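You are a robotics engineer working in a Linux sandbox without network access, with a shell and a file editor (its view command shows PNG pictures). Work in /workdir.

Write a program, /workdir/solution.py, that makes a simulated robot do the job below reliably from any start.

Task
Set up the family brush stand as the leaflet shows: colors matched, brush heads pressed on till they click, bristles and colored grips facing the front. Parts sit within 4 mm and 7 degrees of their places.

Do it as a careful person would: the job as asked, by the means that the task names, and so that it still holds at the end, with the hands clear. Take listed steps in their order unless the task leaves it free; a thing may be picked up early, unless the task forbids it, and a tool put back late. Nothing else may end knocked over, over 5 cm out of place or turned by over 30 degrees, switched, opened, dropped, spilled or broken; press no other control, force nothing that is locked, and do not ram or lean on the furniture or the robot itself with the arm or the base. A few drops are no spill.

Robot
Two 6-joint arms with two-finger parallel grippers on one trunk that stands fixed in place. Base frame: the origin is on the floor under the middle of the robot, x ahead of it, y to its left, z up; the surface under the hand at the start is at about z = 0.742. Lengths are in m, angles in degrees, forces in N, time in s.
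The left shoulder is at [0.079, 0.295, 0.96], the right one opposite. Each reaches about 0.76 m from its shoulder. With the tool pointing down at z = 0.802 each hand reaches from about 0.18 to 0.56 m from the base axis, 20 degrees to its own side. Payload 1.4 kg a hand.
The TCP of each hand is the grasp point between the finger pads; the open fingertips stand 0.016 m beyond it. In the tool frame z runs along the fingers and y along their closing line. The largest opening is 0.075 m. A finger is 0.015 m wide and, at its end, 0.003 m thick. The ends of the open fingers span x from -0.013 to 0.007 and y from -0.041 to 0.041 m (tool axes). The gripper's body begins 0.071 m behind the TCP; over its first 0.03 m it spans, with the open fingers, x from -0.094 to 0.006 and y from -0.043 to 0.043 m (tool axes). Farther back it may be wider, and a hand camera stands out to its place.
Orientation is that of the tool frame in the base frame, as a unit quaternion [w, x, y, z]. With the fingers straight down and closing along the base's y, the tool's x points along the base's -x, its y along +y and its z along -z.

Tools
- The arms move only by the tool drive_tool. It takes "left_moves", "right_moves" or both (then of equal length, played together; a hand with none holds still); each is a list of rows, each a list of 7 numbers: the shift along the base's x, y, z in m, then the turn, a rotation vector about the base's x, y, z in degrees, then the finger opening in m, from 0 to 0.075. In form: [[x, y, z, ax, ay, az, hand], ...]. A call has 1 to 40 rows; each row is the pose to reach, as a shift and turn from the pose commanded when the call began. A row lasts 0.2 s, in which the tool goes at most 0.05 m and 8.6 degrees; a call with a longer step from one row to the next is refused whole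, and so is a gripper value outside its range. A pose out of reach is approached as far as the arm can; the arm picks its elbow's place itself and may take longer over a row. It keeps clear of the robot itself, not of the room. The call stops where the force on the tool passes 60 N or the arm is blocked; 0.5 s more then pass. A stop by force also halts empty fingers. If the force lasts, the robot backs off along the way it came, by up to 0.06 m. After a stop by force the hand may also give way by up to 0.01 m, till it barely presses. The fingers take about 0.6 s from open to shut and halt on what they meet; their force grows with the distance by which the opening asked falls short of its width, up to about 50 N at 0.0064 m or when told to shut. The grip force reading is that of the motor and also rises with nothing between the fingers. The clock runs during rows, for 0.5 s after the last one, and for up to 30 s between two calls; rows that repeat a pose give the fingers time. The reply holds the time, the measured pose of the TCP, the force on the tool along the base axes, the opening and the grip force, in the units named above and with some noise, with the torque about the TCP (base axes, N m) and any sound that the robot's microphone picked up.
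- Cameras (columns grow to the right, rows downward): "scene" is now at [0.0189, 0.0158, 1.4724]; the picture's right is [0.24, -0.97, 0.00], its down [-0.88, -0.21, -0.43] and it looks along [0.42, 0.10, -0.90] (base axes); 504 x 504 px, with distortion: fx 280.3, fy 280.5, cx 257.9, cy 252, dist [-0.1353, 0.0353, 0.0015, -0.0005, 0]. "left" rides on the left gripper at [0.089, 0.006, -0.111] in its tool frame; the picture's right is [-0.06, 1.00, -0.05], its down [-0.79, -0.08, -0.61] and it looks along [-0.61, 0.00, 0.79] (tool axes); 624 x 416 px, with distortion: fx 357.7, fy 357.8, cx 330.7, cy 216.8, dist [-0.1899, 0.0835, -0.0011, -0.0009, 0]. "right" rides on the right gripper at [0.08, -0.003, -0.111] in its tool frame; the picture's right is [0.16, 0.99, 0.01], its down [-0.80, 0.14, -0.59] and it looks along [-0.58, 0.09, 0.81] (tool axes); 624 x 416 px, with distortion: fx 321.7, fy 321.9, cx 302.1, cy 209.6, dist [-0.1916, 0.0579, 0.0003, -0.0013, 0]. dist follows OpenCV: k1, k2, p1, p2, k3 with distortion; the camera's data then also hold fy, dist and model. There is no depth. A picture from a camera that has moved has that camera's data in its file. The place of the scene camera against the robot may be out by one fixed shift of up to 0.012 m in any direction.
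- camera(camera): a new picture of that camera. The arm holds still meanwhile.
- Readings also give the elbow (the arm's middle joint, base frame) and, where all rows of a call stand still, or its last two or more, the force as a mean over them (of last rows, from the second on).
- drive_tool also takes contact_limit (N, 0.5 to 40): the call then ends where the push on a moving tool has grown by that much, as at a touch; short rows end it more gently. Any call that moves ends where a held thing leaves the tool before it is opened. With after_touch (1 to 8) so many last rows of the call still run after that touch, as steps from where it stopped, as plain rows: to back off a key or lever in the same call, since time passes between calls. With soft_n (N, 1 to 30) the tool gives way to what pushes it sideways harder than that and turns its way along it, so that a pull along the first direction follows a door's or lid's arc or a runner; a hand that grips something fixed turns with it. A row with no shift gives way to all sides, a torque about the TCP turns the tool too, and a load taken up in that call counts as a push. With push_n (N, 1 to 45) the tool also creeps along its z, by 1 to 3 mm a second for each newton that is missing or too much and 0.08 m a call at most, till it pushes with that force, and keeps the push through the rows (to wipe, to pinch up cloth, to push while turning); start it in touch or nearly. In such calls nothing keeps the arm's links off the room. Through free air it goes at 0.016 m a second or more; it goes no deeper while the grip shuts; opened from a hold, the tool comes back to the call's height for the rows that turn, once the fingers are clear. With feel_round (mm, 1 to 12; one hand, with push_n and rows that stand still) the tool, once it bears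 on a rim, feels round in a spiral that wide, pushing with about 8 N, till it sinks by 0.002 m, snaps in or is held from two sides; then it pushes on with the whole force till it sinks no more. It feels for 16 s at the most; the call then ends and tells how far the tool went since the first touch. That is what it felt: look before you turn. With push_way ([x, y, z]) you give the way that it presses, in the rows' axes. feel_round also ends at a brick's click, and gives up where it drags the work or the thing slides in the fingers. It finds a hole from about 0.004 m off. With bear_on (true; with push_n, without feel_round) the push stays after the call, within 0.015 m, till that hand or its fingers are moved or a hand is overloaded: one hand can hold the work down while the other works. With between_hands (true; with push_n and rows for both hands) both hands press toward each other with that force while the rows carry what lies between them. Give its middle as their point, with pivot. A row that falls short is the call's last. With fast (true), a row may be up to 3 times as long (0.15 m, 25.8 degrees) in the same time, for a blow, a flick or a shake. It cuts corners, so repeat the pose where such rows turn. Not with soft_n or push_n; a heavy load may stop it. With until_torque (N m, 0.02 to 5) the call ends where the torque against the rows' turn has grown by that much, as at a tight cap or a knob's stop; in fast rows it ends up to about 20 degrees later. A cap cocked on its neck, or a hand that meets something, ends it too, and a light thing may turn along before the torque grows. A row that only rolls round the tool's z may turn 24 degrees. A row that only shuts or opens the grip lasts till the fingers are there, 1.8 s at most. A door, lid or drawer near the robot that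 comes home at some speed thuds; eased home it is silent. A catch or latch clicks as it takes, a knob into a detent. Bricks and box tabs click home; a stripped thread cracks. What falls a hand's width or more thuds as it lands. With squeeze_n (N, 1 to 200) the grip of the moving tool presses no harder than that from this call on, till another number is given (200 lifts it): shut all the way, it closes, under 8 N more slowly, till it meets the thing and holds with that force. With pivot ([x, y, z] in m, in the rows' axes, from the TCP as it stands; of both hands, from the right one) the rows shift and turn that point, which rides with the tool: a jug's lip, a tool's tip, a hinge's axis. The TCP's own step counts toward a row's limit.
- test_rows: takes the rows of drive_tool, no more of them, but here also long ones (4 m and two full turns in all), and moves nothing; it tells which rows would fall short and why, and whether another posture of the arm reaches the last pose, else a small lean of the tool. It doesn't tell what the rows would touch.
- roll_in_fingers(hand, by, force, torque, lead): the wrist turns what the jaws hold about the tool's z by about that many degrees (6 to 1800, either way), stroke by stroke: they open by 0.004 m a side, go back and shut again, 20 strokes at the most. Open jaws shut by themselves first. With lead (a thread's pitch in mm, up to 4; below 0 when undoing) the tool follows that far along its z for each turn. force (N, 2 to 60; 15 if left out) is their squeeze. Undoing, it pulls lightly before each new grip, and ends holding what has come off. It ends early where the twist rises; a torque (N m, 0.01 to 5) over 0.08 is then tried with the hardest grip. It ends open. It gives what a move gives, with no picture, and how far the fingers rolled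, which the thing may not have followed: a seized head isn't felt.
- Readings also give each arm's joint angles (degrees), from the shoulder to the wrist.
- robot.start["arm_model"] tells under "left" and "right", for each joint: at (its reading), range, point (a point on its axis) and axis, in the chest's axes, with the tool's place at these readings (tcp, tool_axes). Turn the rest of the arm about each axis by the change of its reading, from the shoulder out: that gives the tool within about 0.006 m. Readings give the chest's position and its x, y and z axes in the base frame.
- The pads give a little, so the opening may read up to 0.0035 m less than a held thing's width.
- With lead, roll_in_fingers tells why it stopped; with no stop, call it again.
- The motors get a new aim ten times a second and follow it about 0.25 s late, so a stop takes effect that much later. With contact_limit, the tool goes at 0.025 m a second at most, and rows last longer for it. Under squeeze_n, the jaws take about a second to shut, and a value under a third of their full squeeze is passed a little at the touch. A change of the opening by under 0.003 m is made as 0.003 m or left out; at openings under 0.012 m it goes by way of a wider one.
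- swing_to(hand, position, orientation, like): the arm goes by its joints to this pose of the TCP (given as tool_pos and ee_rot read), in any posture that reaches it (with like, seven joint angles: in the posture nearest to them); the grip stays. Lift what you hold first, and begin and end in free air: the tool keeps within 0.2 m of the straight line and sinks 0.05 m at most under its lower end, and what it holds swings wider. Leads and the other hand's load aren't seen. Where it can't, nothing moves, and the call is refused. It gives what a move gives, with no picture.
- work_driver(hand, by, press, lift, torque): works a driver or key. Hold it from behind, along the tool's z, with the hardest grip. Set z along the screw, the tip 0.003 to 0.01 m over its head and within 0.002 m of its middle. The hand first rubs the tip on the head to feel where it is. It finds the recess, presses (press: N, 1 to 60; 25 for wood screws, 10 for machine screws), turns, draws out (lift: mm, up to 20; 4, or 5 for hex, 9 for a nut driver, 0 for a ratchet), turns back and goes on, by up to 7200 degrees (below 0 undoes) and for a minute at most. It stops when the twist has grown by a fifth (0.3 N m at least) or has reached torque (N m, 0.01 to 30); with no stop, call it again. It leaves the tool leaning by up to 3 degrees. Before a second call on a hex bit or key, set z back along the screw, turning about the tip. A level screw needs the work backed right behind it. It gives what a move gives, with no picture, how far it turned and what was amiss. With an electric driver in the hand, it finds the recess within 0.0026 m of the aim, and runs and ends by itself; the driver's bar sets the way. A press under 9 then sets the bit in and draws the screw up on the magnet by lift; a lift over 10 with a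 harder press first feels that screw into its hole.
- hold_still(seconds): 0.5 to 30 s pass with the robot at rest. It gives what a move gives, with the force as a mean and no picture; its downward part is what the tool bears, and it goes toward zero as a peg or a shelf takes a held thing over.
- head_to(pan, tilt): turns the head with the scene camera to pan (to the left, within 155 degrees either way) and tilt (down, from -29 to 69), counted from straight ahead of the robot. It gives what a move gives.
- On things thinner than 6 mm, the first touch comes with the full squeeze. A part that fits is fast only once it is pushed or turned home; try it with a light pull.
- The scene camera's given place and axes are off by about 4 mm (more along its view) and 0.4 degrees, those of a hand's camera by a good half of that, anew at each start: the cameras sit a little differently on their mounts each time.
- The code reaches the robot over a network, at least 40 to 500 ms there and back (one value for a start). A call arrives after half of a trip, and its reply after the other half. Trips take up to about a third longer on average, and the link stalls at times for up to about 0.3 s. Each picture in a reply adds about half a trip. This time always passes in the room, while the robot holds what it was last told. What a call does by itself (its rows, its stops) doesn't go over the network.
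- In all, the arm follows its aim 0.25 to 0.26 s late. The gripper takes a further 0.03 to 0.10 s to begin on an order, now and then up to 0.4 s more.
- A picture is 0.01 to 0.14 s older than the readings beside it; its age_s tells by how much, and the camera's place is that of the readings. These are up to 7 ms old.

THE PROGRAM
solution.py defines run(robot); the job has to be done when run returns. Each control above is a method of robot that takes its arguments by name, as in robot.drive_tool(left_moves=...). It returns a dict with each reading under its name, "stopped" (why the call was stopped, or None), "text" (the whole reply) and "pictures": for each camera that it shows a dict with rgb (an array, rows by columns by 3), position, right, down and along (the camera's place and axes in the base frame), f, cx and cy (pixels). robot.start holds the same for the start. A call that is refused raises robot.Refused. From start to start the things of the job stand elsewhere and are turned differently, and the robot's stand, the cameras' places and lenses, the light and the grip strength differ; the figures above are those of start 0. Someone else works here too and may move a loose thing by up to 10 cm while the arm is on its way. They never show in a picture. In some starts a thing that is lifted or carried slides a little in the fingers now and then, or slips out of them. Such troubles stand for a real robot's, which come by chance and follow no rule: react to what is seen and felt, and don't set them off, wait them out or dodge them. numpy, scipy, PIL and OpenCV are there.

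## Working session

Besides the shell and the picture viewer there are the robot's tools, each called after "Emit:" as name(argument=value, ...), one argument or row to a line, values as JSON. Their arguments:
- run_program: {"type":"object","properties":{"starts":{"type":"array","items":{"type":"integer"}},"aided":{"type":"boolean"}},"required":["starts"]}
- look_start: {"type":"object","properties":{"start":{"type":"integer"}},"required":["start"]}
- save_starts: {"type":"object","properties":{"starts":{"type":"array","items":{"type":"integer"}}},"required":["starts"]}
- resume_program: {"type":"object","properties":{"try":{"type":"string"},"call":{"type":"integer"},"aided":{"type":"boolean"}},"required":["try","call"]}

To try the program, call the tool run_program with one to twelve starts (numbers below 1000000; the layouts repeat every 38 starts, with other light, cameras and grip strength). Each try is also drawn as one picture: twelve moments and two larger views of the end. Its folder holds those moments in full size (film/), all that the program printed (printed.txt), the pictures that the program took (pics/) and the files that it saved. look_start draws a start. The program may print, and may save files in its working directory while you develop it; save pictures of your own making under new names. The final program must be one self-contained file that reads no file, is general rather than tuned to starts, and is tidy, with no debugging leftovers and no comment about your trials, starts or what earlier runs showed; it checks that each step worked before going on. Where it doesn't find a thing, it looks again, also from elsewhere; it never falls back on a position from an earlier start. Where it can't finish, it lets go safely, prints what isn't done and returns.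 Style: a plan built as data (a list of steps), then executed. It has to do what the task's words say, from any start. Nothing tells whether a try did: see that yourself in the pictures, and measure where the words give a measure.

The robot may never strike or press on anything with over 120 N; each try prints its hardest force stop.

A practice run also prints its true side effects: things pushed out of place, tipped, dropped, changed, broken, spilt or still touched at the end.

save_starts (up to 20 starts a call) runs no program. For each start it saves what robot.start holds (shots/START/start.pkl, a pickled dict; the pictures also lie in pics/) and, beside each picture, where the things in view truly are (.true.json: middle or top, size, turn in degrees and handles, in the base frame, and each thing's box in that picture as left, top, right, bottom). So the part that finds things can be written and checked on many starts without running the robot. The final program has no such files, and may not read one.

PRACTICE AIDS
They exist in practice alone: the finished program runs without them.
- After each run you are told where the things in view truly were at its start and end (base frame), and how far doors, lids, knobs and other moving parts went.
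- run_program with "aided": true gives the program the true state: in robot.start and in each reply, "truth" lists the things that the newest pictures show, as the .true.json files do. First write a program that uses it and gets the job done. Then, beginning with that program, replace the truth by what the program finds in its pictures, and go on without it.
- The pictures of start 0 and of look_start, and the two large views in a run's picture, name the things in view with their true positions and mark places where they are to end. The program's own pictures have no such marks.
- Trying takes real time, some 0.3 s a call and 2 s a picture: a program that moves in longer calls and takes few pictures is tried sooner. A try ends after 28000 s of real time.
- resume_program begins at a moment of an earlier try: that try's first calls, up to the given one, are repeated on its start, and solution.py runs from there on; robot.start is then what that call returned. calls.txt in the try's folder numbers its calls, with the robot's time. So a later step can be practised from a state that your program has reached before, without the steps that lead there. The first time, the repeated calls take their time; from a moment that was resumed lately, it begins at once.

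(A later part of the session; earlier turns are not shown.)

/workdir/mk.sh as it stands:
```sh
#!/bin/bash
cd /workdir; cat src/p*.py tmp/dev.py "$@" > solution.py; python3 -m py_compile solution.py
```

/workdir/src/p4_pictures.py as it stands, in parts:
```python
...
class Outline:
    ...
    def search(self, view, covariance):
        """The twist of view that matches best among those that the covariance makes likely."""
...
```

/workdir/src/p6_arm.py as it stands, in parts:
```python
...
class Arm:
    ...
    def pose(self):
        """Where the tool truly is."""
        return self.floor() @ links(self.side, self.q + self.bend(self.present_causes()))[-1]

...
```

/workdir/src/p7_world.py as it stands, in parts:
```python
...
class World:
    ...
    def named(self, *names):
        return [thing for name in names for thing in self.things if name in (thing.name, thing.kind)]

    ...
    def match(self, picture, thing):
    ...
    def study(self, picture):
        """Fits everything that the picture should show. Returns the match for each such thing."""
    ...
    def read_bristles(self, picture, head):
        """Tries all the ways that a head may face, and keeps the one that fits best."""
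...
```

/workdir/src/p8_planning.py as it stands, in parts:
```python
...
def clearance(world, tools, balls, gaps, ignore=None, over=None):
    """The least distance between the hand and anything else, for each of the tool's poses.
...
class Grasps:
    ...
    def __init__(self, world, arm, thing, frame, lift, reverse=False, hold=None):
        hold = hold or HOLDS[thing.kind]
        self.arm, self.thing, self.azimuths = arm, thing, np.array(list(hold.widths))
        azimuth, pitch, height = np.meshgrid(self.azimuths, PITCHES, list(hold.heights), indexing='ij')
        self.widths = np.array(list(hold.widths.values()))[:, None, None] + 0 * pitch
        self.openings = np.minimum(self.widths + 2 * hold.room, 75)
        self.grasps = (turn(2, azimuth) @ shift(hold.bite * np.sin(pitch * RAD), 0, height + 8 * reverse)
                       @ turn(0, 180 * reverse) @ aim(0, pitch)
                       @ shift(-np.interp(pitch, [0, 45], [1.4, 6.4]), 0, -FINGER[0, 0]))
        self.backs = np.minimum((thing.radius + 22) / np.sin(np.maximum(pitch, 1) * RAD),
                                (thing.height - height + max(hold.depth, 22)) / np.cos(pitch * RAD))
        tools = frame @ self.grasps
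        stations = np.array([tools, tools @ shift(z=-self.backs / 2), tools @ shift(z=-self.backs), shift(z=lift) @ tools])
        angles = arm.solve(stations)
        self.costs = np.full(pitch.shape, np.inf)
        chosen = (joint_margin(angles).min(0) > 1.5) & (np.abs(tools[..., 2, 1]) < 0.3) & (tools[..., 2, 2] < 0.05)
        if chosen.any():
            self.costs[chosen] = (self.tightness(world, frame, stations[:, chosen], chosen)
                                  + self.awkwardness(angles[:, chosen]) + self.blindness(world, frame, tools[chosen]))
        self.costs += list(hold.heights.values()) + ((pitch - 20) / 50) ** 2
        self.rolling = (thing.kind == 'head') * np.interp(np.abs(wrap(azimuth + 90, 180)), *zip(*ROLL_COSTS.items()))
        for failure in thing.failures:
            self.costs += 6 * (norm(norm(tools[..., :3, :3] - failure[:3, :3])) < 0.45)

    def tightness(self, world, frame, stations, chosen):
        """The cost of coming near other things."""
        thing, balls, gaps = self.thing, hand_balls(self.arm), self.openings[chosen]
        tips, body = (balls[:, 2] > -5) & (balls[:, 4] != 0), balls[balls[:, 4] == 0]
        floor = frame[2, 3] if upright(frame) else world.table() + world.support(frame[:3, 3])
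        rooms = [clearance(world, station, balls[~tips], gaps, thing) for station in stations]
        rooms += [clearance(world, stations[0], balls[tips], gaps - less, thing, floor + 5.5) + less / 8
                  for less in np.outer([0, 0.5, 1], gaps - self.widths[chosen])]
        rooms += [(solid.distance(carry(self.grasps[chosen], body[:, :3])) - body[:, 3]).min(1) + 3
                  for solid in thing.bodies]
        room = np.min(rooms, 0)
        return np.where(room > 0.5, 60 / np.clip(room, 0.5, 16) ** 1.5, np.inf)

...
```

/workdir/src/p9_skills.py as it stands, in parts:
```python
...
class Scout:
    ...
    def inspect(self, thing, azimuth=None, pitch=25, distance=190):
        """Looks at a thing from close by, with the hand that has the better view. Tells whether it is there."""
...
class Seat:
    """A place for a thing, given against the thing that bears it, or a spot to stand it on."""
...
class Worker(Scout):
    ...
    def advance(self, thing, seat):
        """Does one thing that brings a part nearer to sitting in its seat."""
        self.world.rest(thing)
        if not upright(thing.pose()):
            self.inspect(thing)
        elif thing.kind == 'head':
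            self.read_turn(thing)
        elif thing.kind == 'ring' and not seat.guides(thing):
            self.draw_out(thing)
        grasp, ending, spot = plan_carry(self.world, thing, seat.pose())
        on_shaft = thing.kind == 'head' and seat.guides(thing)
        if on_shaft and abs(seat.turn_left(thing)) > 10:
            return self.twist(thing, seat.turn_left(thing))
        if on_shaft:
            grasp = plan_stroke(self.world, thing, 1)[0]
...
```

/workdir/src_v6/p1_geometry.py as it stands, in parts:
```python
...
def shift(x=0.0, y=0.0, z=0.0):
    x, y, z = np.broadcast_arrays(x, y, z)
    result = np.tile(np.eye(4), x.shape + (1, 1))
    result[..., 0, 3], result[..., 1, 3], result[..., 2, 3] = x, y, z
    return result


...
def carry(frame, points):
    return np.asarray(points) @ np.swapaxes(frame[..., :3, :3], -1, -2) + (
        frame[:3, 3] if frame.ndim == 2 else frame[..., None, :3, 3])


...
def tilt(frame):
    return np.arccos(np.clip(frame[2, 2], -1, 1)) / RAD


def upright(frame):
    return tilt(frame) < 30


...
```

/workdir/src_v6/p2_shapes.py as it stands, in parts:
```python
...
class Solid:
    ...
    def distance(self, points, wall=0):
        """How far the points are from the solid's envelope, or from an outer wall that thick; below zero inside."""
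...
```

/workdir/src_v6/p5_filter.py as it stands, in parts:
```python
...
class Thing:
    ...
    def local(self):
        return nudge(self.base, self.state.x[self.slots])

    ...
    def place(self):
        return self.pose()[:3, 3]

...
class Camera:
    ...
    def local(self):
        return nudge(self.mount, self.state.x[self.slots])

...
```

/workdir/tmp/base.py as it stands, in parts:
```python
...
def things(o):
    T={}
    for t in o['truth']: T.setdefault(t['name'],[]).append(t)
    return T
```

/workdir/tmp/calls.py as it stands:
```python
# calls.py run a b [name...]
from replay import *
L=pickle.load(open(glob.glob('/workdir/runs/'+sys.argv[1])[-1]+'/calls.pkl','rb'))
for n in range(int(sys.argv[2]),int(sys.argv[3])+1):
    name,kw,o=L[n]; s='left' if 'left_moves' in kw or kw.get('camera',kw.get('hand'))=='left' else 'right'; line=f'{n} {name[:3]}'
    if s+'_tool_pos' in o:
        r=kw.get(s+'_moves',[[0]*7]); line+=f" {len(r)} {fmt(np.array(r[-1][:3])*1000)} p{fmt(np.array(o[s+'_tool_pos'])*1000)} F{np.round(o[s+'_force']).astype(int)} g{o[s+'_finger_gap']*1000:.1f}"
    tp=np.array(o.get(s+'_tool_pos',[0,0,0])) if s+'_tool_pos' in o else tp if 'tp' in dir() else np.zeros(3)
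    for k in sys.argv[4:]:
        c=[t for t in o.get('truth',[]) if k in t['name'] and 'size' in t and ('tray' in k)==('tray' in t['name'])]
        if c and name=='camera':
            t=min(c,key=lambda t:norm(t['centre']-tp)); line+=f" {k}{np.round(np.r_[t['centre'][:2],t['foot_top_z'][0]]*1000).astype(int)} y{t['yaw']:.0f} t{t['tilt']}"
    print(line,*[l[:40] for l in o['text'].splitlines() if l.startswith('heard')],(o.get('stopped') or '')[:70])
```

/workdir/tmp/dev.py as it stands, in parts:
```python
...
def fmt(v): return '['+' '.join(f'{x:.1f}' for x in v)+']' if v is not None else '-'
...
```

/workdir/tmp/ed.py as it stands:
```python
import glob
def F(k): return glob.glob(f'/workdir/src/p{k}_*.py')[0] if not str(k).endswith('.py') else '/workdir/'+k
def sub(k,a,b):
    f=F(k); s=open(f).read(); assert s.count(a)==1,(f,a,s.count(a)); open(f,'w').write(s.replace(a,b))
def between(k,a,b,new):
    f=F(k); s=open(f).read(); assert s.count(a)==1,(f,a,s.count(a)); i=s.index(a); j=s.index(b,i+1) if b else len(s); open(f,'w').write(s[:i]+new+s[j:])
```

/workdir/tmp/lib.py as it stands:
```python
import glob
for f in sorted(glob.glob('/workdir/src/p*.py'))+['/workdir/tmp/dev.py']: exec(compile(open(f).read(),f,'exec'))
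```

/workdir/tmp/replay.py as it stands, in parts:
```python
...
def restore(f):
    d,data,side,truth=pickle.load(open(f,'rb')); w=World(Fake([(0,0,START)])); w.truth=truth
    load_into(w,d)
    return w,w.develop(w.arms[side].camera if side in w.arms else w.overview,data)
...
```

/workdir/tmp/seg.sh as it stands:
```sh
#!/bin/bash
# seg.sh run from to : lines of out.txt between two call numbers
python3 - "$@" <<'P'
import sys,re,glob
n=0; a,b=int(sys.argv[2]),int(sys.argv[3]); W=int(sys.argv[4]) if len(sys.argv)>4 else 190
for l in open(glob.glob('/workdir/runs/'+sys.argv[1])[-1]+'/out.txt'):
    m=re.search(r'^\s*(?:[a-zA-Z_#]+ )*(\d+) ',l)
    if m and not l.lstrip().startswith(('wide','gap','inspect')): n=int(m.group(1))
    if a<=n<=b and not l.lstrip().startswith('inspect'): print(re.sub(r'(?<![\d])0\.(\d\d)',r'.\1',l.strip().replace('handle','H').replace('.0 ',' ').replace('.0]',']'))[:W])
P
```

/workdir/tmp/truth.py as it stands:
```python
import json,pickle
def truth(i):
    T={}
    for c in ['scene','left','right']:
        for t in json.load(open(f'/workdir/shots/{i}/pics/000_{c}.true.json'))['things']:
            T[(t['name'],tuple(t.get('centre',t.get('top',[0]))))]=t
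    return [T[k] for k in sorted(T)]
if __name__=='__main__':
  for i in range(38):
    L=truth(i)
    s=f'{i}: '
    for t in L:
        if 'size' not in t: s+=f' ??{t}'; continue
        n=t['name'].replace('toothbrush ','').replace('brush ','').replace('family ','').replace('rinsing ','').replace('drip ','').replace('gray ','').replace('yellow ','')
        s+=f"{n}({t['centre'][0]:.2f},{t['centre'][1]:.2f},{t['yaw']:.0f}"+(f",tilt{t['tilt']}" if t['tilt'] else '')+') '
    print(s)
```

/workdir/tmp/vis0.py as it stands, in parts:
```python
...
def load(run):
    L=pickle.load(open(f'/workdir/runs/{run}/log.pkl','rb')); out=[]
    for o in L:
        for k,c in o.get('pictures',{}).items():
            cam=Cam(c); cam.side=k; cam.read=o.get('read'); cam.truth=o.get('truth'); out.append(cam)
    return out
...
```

```bash
cd /workdir/tmp; python3 - <<'E'
import pickle,numpy as np
np.set_printoptions(precision=1,suppress=True,linewidth=200)
L=pickle.load(open('/workdir/runs/039_start28/calls.pkl','rb'))
for n in (819,821,823,824,825,826,827,828,829):
    o=L[n][2]; r=np.array(L[n][1]['right_moves'])*[1000,1000,1000,1,1,1,0]
    print(n,o['right_joint angles'],o['right_force'],o['right_ft_torque'],r[-2 if len(r)>1 else 0,:6],r[-1,:6])
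print(L[826][2]['text'][:500])
E
cat full.py | head -12; python3 full.py 039_start28:822 && echo ok
```

```text
819 [46.6, 51.8, 0.0, 93.2, 33.3, 128.2, -87.8] [-0.6, 0.1, -0.2] [0.0, 0.0, -0.01] [  2.6 -15.  -25.3   1.    2.   -0.2] [  2.6 -15.  -25.3   1.    2.   -0.2]
821 [45.5, 52.1, 0.0, 93.5, 30.1, 128.2, -89.1] [0.2, 0.5, 1.5] [0.01, -0.01, -0.04] [ 6.4 -7.2 -9.2 -0.6 -0.3 -0.1] [ 6.4 -7.2 -9.2 -0.6 -0.3 -0.1]
823 [44.9, 52.1, 0.0, 93.5, 30.1, 127.7, -89.5] [0.0, -0.2, 0.7] [0.03, -0.03, 0.03] [ 1.8 -4.2 -4.   0.4  2.5 -0.4] [ 5.   4.8 10.3  1.3 -0.9 -0.4]
824 [44.8, 52.1, 0.0, 93.4, 30.3, 127.1, -89.6] [-0.3, -1.4, 0.4] [0.05, -0.04, -0.01] [ -7.1  -1.5 -14.3  -0.4   3.7   1. ] [-0.2  0.6  0.   0.3  0.4  0. ]
825 [44.6, 51.9, 0.0, 94.2, 29.2, 126.2, -90.9] [-1.1, 1.1, 0.4] [0.0, 0.03, -0.07] [-1.6 -7.5 -4.2  0.5  2.1  0.5] [-0.1 -0.   0.1  0.8  0.8  0.7]
826 [44.7, 51.7, 0.0, 94.8, 28.5, 126.5, -91.7] [0.8, 1.4, 0.1] [0.02, -0.02, -0.01] [-1.4 -4.5  0.1 -2.3  0.2  1.8] [-0.  -0.3  0.2 -0.1 -0.3  0.5]
827 [44.8, 51.6, 0.0, 95.0, 28.1, 126.6, -91.7] [-0.4, 1.8, 2.2] [0.0, 0.09, -0.04] [-1.4 -9.7 -2.8  0.  -0.3 -1.6] [ 0.3 -0.4  0.   0.1 -0.4  0.1]
828 [44.7, 51.6, 0.0, 94.9, 28.4, 126.4, -91.3] [-0.6, 1.6, 2.8] [-0.04, -0.01, -0.04] [ 0.4 -9.4 -1.8  1.7  1.2 -3.2] [ 0.2 -0.1  0.   0.9  0.9 -0.6]
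829 [44.7, 51.6, 0.0, 94.9, 28.3, 126.5, -91.3] [-0.4, 2.0, 2.5] [-0.01, 0.13, -0.07] [ 3.4  4.7  3.4  0.  -1.7  0.4] [ 3.4  4.7  3.4  0.  -1.7  0.4]
time_s: 1848.5
left_tool_pos: [0.2894, 0.4386, 1.0227]
left_ee_rot: [0.204, -0.225, 0.951, 0.055]
left_force: [0.3, 1.0, 1.1]
left_ft_torque: [-0.05, -0.01, -0.03]
left_finger_gap: 0.0751
left_finger_force: 0.1
left_joint angles: [-31.1, -13.1, 0.0, 107.2, 61.5, 88.9, -4.3]
left_elbow: [0.0259, 0.2791, 1.2171]
right_tool_pos: [0.4597, -0.0927, 0.7717]
right_ee_rot: [0.086, 0.876, -0.364, 0.304]
right_force: [0.8, 1.4, 0.1]
right_ft_torque: [0.02, -0.02, -0.01]
right_finger_gap: 0.04
right_finger
from replay import *
import os; os.path.exists("/workdir/tmp/a.png") and os.remove("/workdir/tmp/a.png")
# full.py COLS run:n ... -> tmp/a.png: whole pictures with overlay
ims=[]; cols=int(sys.argv[1])
for a in sys.argv[2:]:
    r,*ns=a.split(':')
    for n in ns:
        d=glob.glob('/workdir/runs/'+r)[-1]; w,p=restore(f'{d}/s{int(n):03d}.pkl'); im=overlay(w,p,w.study(p),S=1); im=cv2.resize(im,(624,416)); cv2.putText(im,f'{r[-7:]}:{n}',(3,14),0,.5,(0,255,255),1); ims.append(im)
while len(ims)%cols: ims.append(0*ims[0])
cv2.imwrite('/workdir/tmp/a.png',np.vstack([np.hstack(ims[r:r+cols]) for r in range(0,len(ims),cols)]))Traceback (most recent call last):
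  File "/workdir/tmp/full.py", line 4, in <module>
    ims=[]; cols=int(sys.argv[1])
                 ~~~^^^^^^^^^^^^^
ValueError: invalid literal for int() with base 10: '039_start28:822'
```

```bash
cd /workdir/tmp && cat > e.py <<'E'
from ed import *
sub('8',"""        rooms += [(solid.distance(carry(self.grasps[chosen], body[:, :3]))""","""        rooms += [2.5 * (clearance(world, stations[0], roots, self.widths[chosen], thing, floor + 5.5) - 1.5)]
        rooms += [(solid.distance(carry(self.grasps[chosen], body[:, :3]))""")
sub('8',"""        tips, body = (balls[:, 2] > -5) & (balls[:, 4] != 0), balls[balls[:, 4] == 0]
""","""        tips, body = (balls[:, 2] > -5) & (balls[:, 4] != 0), balls[balls[:, 4] == 0]
        roots = balls[~tips & (balls[:, 4] != 0)]
""")
sub('8','"""The cost of coming near other things."""','"""The cost of coming near other things, or of pinching one of them too."""')
sub('8',"""        self.rolling = (thing.kind""","""        if not upright(frame):      # both fingertips have to stay over the table
            self.costs += (tools[..., 2, 1] * self.openings / 2) ** 2
        self.rolling = (thing.kind""")
sub('9',"""        if not upright(thing.pose()):
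            self.inspect(thing)
        elif""","""        if not upright(thing.pose()):
            if self.inspect(thing) and thing.kind == 'head':
                self.world.read_bristles(self.picture, thing)
        elif""")
E
python3 e.py; cd ..; tmp/seg.sh '039_*t33' 40 135 150 | grep -vE "^[0-9]+ [lr] +\[" ; echo; tmp/seg.sh '039_*t33' 448 535 170
```

```text
41 l cup!(171,.06,.01,5) floss(75,.68,1.43,3) [-7.5 5.1 6.3 0.4]
46 l cup!(173,.03,.01,1) floss(47,1.00,1.33,3) [-6.8 5.1 6.3 0.7]
gap 43.7 in hand [0.4 0.1 -0.3 -1.4 1.1 -0.3]
48 l cup!(144,.12,.08,2) floss(57,1.00,1.74,2) [-6.7 4.7 7.3 0.7]
stand_on 48 floss [455 160 737.1]
50 l floss(80,.97,1.59,2) [-6.8 3.6 7.9 0.3]
52 l floss(80,.96,1.40,1) [-6.8 4.3 7.3 0.2]
56 l floss(80,.94,1.40,0) [-7 4.2 7.7 0]
58 l floss(80,.93,1.40,0) [-7.4 3.4 7.1 -0.1]
62 l floss(104,.93,1.56,1) [-7.3 3.8 7.2 0.9]
65 l cup!(167,.10,.06,1) [-65 19.6 7.3 0]
67 l cup!(140,.15,.10,2) [-64.8 19.7 7.3 0]
wide pink H 1.57,0->1.89 [0.5 -0 0.1 0.4 4.5 -2.7]
69 l cup!(155,.48,.67,41) [-64.9 19.7 7.3 0]
71 l greenH!(140,.54,.52,1) [-64.8 19.6 7.3 0]
found 71 cup 2.05 [458.8 275.1 741.2] [-8.1 4 6 0]
73 l cup(88,.64,1.17,1) [-8.4 3.6 5.9 0]
75 l cup(85,.58,1.23,7) [-7.9 4 5.9 0]
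grasp 75 floss left pitch 40 z 39 q [18.4 30.3 128.2 -18.8 85.6 -3.6] doubt 0.5
78 l floss(112,.87,1.27,8) [-7 3.7 6.2 0.7]
80 l floss(130,.75,1.12,3) [-7 3.6 6.2 0.6]
82 l floss(144,.82,1.23,6) [-6.9 3.7 6.2 0.6]
85 l floss(101,.78,1.08,1) [-6.6 3.8 6.6 0.6]
gap 43.7 in hand [0.4 -0.1 0.2 -0.3 -1.2 -0.1]
87 l floss(101,.96,1.29,3) [-7.2 4.4 6.7 0.7]
insert 87 floss ending 0,0
89 l stand(314,.77,1.27,1) floss(101,.89,1.15,1) [-7.1 3.5 6.7 0.7] [-6.3 2.5 6.2 0.7] est[-2.8 -0.2 23.5 -0.2 0.1 -0.1] true[-2 -0.6 23 180] tilt 0,0
91 l stand(300,.85,1.30,2) floss(102,.81,1.16,0) [-7 3 7 0.7] [-6.3 2.5 6.2 0.7] est[-1.9 -0.6 13.7 -0 0.7 -0.1] true[-1 -0.6 13 180] tilt 0,0
95 l stand(297,.88,1.29,1) floss(103,.83,1.14,0) [-6.1 2.7 6.5 0.7] [-6.2 2.4 6.2 0.7] est[0 0.3 14.8 0.3 0.3 -0.1] true[0 0.4 14 180] tilt 1,0
wide floss 1.59,1->1.92 [-0.4 -2.5 0.3 0.5 -0 0.1]
97 l stand(320,.88,1.51,3) floss(57,.84,1.08,1) [-6.7 3.2 4.1 0.7] [-6.2 2.4 6.2 0.7] est[-0.8 0.7 -0.1 0.3 0.8 -0] true[0 0.4 2 180] tilt 1,0
99 l stand(317,.80,1.49,4) floss(53,.91,1.01,1) [-6.2 3.2 4.2 0.7] [-6.2 2.4 6.2 0.7] est[-1 0.7 -2 -0.1 0.1 -0] true[-1 0.4 0 180] tilt 1,0
103 l stand(299,.83,1.34,1) floss(73,.55,.83,13) [-8.1 3.1 0.3 -7] [-6.2 2.6 6.2 0.7] est[-1.8 0.3 -5.9 -0.1 -0.3 -7.7] true[0 0.4 0 180] tilt 0,0
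wide floss .98,4->1.49 [0.4 -1.2 -3.5 0.2 6.9 -2.9]
106 l floss(73,.68,.80,5) [-11.8 3.6 0.4 0.3]
grasp 106 floss left pitch 45 z 39 q [34.1 52 82.7 4 109.3 22.2] doubt 1.0
wide floss 1.84,33->1.93 [0.8 1 5.6 -0 2.2 -0.2]
109 l floss(67,.75,1.19,6) [-6.5 3.4 0.8 2.5]
111 l floss!(79,.43,.64,2) [-6.6 3.5 0.9 2.4]
TROUBLE 111 the floss is not where it was ['work_on', 'advance', 'grasp', 'grasp', 'reach', 'reach', 'confirm']
115 l floss(61,.70,1.18,2) [-7.4 3.3 0.9 2.3]
wide floss 1.00,0->1.45 [-2.5 1 2.7 2.1 14.7 -6.1]
118 l floss(60,.53,.92,17) [-6.4 -0.3 0.8 18.4]
grasp 118 floss left pitch 50 z 39 q [20.8 56.5 75.1 10.7 49.3 -42.3] doubt 1.1
wide floss .50,6->1.48 [7.9 -1.2 -0.2 0.3 2.3 -0.1]
121 l floss(67,.58,.90,7) [1.5 1.3 0.8 20.7]
123 l floss(78,.54,.95,1) [1.3 1.5 1 20.5]
125 l floss!(106,.32,.27,10) saucer!(101,.55,.34,2) [-1.7 2.5 0.5 19.5]
TROUBLE 129 the fingers missed the floss ['work_on', 'advance', 'grasp', 'grasp']
wide blue ring 1.10,2->1.70 [-2.9 0.5 -1.2 -0.1 -0.7 0]
wide green ring .78,4->1.52 [-4.9 1.8 3.4 -0.1 0.1 -0.1]
133 l floss(81,.53,.79,5) head!(47,.51,.59,0) saucer!(108,.45,.41,2) [-0.5 0.4 0.8 18.3]
wide floss .76,4->1.84 [-2.7 1.5 2.5 -1.7 -17.3 6.8]

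450 l blueH(304,.77,1.13,1) [-4.1 4.7 5.9 1.4]
453 r blueH(329,.77,1.28,3) [-5.7 4.7 5.6 1.1]
DONE 453 763s blue H est[-0.3 0.2 0 -0 -0 -1.1] true[-1 -0 0 -2] tilt 0,0
grasp 453 pink H left pitch 30 z 103 q [-8.1 34.9 94.1 22.3 96.9 15] doubt 0.5
456 l pinkH(227,.79,1.39,3) [-6.9 6.1 5.6 1.9]
458 l pinkH(268,.85,1.33,1) [-6.9 6 5.6 1.9]
460 l pinkH(282,.85,1.32,2) [-6.8 6 5.6 1.8]
463 l pinkH(221,.81,1.34,0) [-6.9 6.4 5.9 2.2]
gap 26.6 in hand [0.2 -0.1 0.6 0.2 -0.7 -0.2]
465 l pinkH(251,.78,1.32,0) [-6.5 6 6.5 2.1]
insert 465 pink H ending 0,0
## 466 heard: thud
## stopped 466 stopped in row 17 (left hand): the held thing left the tool; the commanded pose is now the measured one
TROUBLE 467 the left arm was stopped in row 17 (left hand): the held thing left the tool; the commanded pose is now the measured one ['work_on', 'advance', 'insert', 'ins
471 l stand(177,.88,1.29,1) pinkH!(229,.15,.14,2) [121.9 27.7 164.5 74.5] [-6.2 4.7 5.6 0.3] est[30.3 97.6 64.4 -0.7 0.6 10.3] true[-97 75 -30 -64] tilt 90,0
474 l stand(258,.92,1.14,1) [122 27.6 164.5 74.5] [-6.2 4.6 5.6 0.3] est[30.4 97.6 64.4 -0.7 0.6 10.2] true[-97 75 -30 -64] tilt 90,0
476 l stand(258,.87,1.28,1) [122 27.6 164.5 74.5] [-6 4.5 5.6 0.2] est[30.3 97.7 64.4 -0.7 0.6 10.2] true[-97 75 -30 -64] tilt 90,0
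found 476 pink H 2.49 [391 128.5 746.5] [-4.4 6 7.4 11.4]
478 l stand(231,.68,1.24,1) pinkH!(125,.39,.87,5) [-4.4 6 7.4 11.4] [-6 4.5 5.6 0.2] est[-19 111.5 -14 68.7 -56.3 -42.2] true[-97 75 -30 -64] tilt 90,0
found 478 pink H 1.75 [388.7 127.2 749.6] [-6 2.8 4.4 42.2]
480 l stand(321,.94,1.28,1) pinkH(92,.91,1.48,0) [-5.7 3.9 4.9 27.1] [-5.9 4.4 5.4 0.2] est[-20.9 110.9 -10.6 63.5 -66 -29] true[-97 75 -30 -64] tilt 90,0
482 l stand(301,.76,1.22,1) pinkH(148,.93,1.16,1) [-5.8 4.1 5.3 34.8] [-5.8 4.4 5.4 0.2] est[-20.8 110.8 -11.1 57.8 -69.6 -23.1] true[-97 75 -30 -64] tilt 90,0
484 l pinkH(185,.84,1.04,1) [-5.9 3.8 5.3 24.5]
grasp 484 pink H left pitch 65 z 67 q [54.9 37.7 122.7 20.2 111.2 -102.9] doubt 27.1
487 l pinkH(250,.89,1.62,2) [-6 3.9 5.5 22.6]
489 l pinkH(302,.70,1.54,2) [-6 4 5.6 23.6]
491 l pinkH(292,.65,1.36,2) [-5.9 4.1 5.6 23.9]
499 l pinkH(198,.65,1.26,1) [-5.9 4.5 6.1 24.2]
gap 27 in hand [0.5 0.9 -0.3 -0.4 0.2 -0.4]
501 l pinkH(195,.48,1.34,1) [-5 3.9 6.4 24.1]
insert 501 pink H ending 75,0
wide stand .72,15->1.69 [-6.4 0 11.3 0.6 4.6 0.7]
wide pink H .84,3->1.57 [-0.2 -4.4 6.7 0 0 0.1]
503 l stand(181,.74,.95,25) pinkH(223,.50,1.07,6) [-9.9 9.3 5.5 -2.6] [-5.4 4.6 5.4 -0.2] est[-12.2 35.5 8.9 3.6 3.1 -3.3] true[-3.3 25.8 7 -1] tilt 6,0
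wide stand .74,9->1.79 [-6.5 -0.5 11.1 0.7 4.8 0.8]
505 l stand(187,.73,1.06,27) pinkH(231,.44,.92,12) [-9.7 8.2 5.8 -1.2] [-5.3 3.9 5.4 0.8] est[-13.8 35.6 5.2 2.6 3.5 -3] true[-4.1 25.6 3 -1] tilt 5,0
wide blue H .34,5->1.42 [-6.2 3.7 1.7 -0.2 0.5 0.1]
wide blue ring .45,16->2.04 [10 -2.5 -6.3 0.2 -0.9 0.3]
wide green ring 1.24,18->1.66 [8.4 -3.5 1.4 0.1 0 0.3]
wide head .74,22->1.84 [7.3 -1.6 2 0.5 4.1 1.2]
wide head .65,3->1.64 [6.8 -0.8 -0.1 -0.3 -1.9 -0.5]
514 l stand!(217,.31,.31,8) greenH!(142,.46,.58,24) pinkH(234,.50,.91,6) [-8 13.5 3.5 -2] [-6.7 14.2 5.4 -5.2] est[-3.9 11.8 17.3 -2.5 1.5 -1.7] true[-2.3 26.1 18 -5] til
wide stand .86,5->2.02 [-3.5 -1.6 4.4 0.3 5 1.4]
523 l stand(192,.82,1.20,20) pinkH!(236,.41,.96,4) [-8.9 13.9 4.4 -1.7] [-6.2 9.4 5.4 -0.2] est[-6.2 18.3 19.2 -3.5 1.4 -6.5] true[-1.3 19.1 19 -5] tilt 3,0
TROUBLE 531 the stand is not where it was ['work_on', 'advance', 'insert', 'insert']
stand_on 532 pink H [470 70 736.4]
534 l stand(155,.79,1.12,24) pinkH(235,.51,.85,4) [-9 7.2 4.6 -1.7] [-3.8 5.9 5.4 0.1] est[43.7 112.1 3.8 0.6 1 40.2] true[50.7 110.1 4 42] tilt 2,0
```

```bash
cd /workdir/tmp; python3 calls.py '039_*t33' 499 506 'pink tooth' stand; python3 - <<'E'
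import pickle,numpy as np
L=pickle.load(open('/workdir/runs/039_start33/calls.pkl','rb'))
for n in (500,502,504): print(n,L[n][2]['left_joint angles'],[l for l in L[n][2]['text'].splitlines() if ':' not in l[:22] or 'reach' in l or 'row' in l])
E
python3 full.py 2 039_start33:97:103:501:503 && echo ok
```

```text
499 cam pink tooth[320  87 725] y-64 t90 stand[528  11 731] y-1 t0 
500 dri 9 [6.1 -3.5 42.1] p[331.5 91.3 776.1] F[-1  0 -2] g27.0 
501 cam pink tooth[319  88 754] y-64 t90 stand[528  11 731] y-1 t0 
502 dri 37 [69.5 -65.7 62.0] p[402.6 27.9 838.8] F[ 0  2 -1] g27.0 
503 cam pink tooth[413  19 762] y78 t6 stand[528   1 731] y4 t0 
504 dri 10 [8.5 -28.5 5.0] p[402.4 6.1 835.1] F[-2  2  0] g27.4 
505 cam pink tooth[415   0 758] y82 t5 stand[530 -10 731] y8 t0 
506 dri 4 [-1.3 -12.3 4.1] p[409.4 -13.3 842.3] F[-1  0 -1] g27.4 
500 [54.3, 32.4, 0.0, 121.0, 28.4, 110.6, -102.5] ["left joints allow a turn about the tool's z of: [10.0, -230.0]"]
502 [34.7, 21.4, 0.0, 140.7, -43.5, 78.1, -7.2] ["left joints allow a turn about the tool's z of: [110.0, -120.0]"]
504 [39.1, 24.2, 0.0, 138.4, -45.2, 85.1, -2.7] ["left joints allow a turn about the tool's z of: [110.0, -120.0]"]
ok
```

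View /workdir/tmp/a.png

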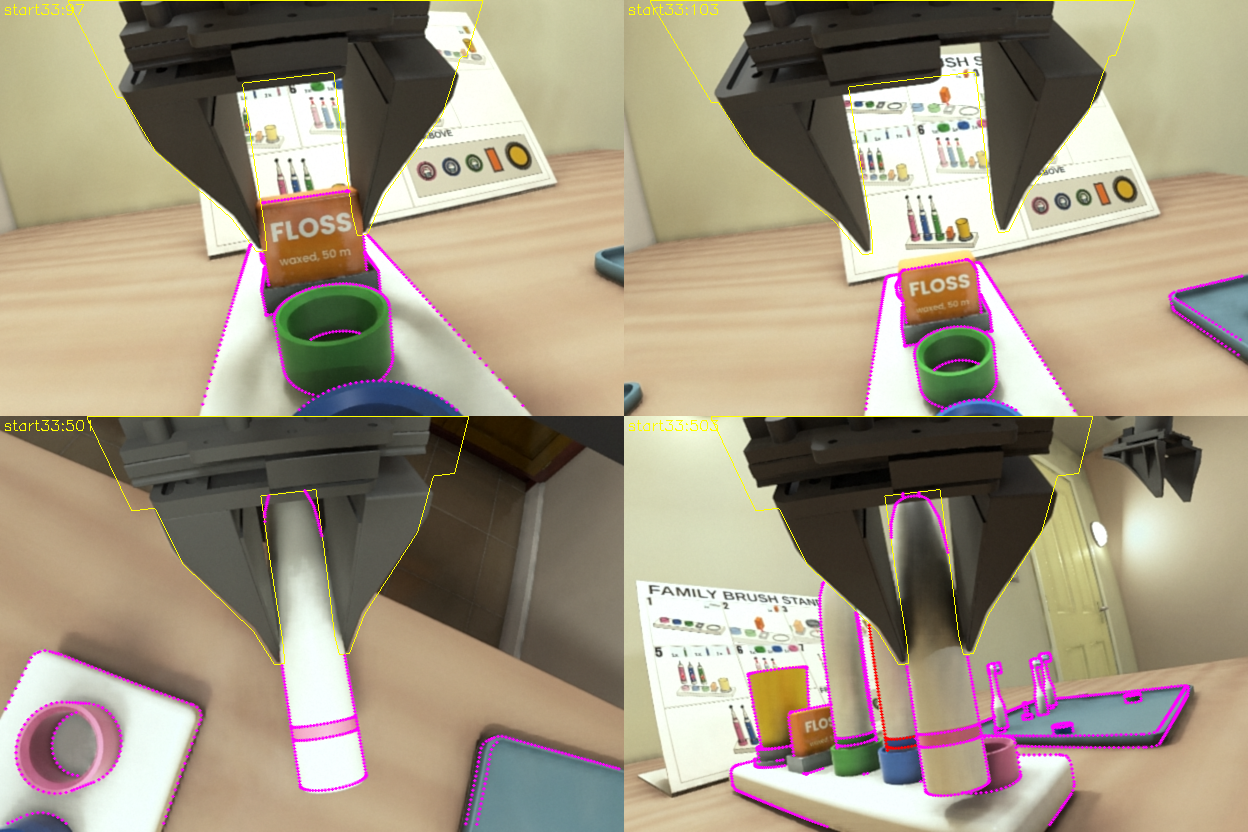

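```bash
cd /workdir/tmp; cat > t.py <<'E'
from replay import *
for n in (501,503,505):
    w,p=restore(f'/workdir/runs/039_start33/s{n}.pkl'); h=w.named('pink handle')[0]; st=w.named('stand')[0]; a=w.arms['left']; S=Seat(st,shift(-112,0,24))
    print(n,fmt(h.place()-S.pose()[:3,3]),round(tilt(h.pose()),1),fmt(a.command-a.q),fmt(a.bias),fmt(h.local()[:3,3]),fmt(a.pose()[:3,3])); w.study(p)
    print('   ',fmt(h.place()-S.pose()[:3,3]),round(tilt(h.pose()),1),fmt(h.local()[:3,3]),fmt(a.pose()[:3,3]))
E
python3 t.py; cd ..; grep -A2 -h "^ insert" runs/03[6-9]*/out.txt | grep -E "insert|est\[" | python3 -c "
import sys,re
R={}
k=None
for l in sys.stdin:
    m=re.match(r' insert \d+ (?:\w+ )?(\w+) ending',l)
    if m: k=m.group(1); continue
    m=re.search(r'est\[(\S+) (\S+) (\S+)',l)
    if m and k: R.setdefault(k,[]).append(round(float(m.group(3))-{'floss':12,'saucer':5,'cup':12,'handle':18,'ring':30,'head':22}[k])); k=None
for k,v in R.items(): v=sorted(v); print(k,len(v),v[:8],v[len(v)//2],v[-3:])
"
```

```text
501 [-21.3 112.7 18.9] 89.3 [-0.1 -1.6 -0.9 0.7 0.4 -0.2] [-0.0 -0.2 -0.1 -0.1 0.1 0.0] [58.1 0.1 33.7] [329.2 99.6 786.6]
    [-20.8 112.0 18.9] 89.3 [58.1 0.1 33.9] [329.6 98.9 786.8]
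503 [-11.5 15.6 13.7] 4.4 [-0.2 0.4 -0.0 -4.2 -1.8 1.0] [0.0 -0.3 -0.2 -0.2 0.0 0.1] [58.1 0.1 33.9] [397.2 33.2 841.3]
    [-12.0 35.2 8.7] 4.5 [61.4 0.3 37.1] [396.2 35.0 840.9]
505 [-10.7 14.4 5.4] 3.9 [0.6 0.7 -1.8 -4.3 0.4 0.6] [0.1 -0.3 -0.3 -0.3 -0.0 0.1] [61.5 0.3 36.8] [397.7 14.5 837.4]
    [-14.1 35.7 5.2] 4.1 [61.5 0.3 36.8] [397.7 14.1 837.2]
floss 29 [-2, 2, 3, 7, 8, 10, 10, 10] 11 [14, 14, 15]
saucer 29 [8, 8, 9, 9, 10, 10, 10, 10] 12 [15, 16, 16]
cup 30 [8, 8, 9, 9, 9, 9, 10, 10] 11 [15, 16, 21]
handle 82 [0, 4, 5, 5, 5, 5, 6, 6] 10 [14, 16, 19]
ring 81 [8, 9, 9, 10, 11, 11, 11, 12] 14 [24, 24, 29]
head 83 [8, 10, 10, 10, 10, 11, 11, 11] 14 [19, 21, 25]
```

```bash
cd /workdir; ls; wc src/*; ./mk.sh; cd tmp; timeout 500 python3 dry.py 28 25 | tail -40
```

```text
__pycache__
mk.sh
mkx.sh
pics
runs
shots
solution.py
src
src_v1
src_v2
src_v3
src_v4
src_v5
src_v6
start0
tmp
   206    995   6926 src/p1_geometry.py
   126    868   7186 src/p2_shapes.py
    84    653   4845 src/p3_parts.py
   191   1420  11019 src/p4_pictures.py
   241   1246  10878 src/p5_filter.py
   205   1174  10444 src/p6_arm.py
   368   2551  21447 src/p7_world.py
   351   2642  20300 src/p8_planning.py
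   544   2886  26404 src/p9_skills.py
    31    160   1430 src/pa_plan.py
  2347  14595 120879 total
28 L20 R25 L20 L60t L60 L30 R50 L40 R45 tL50 R10L45 - 48s
25 L15 R20 L20 L25 L55 L60 R15L40 L45 R45 L45 R15L40 R45 53s
```

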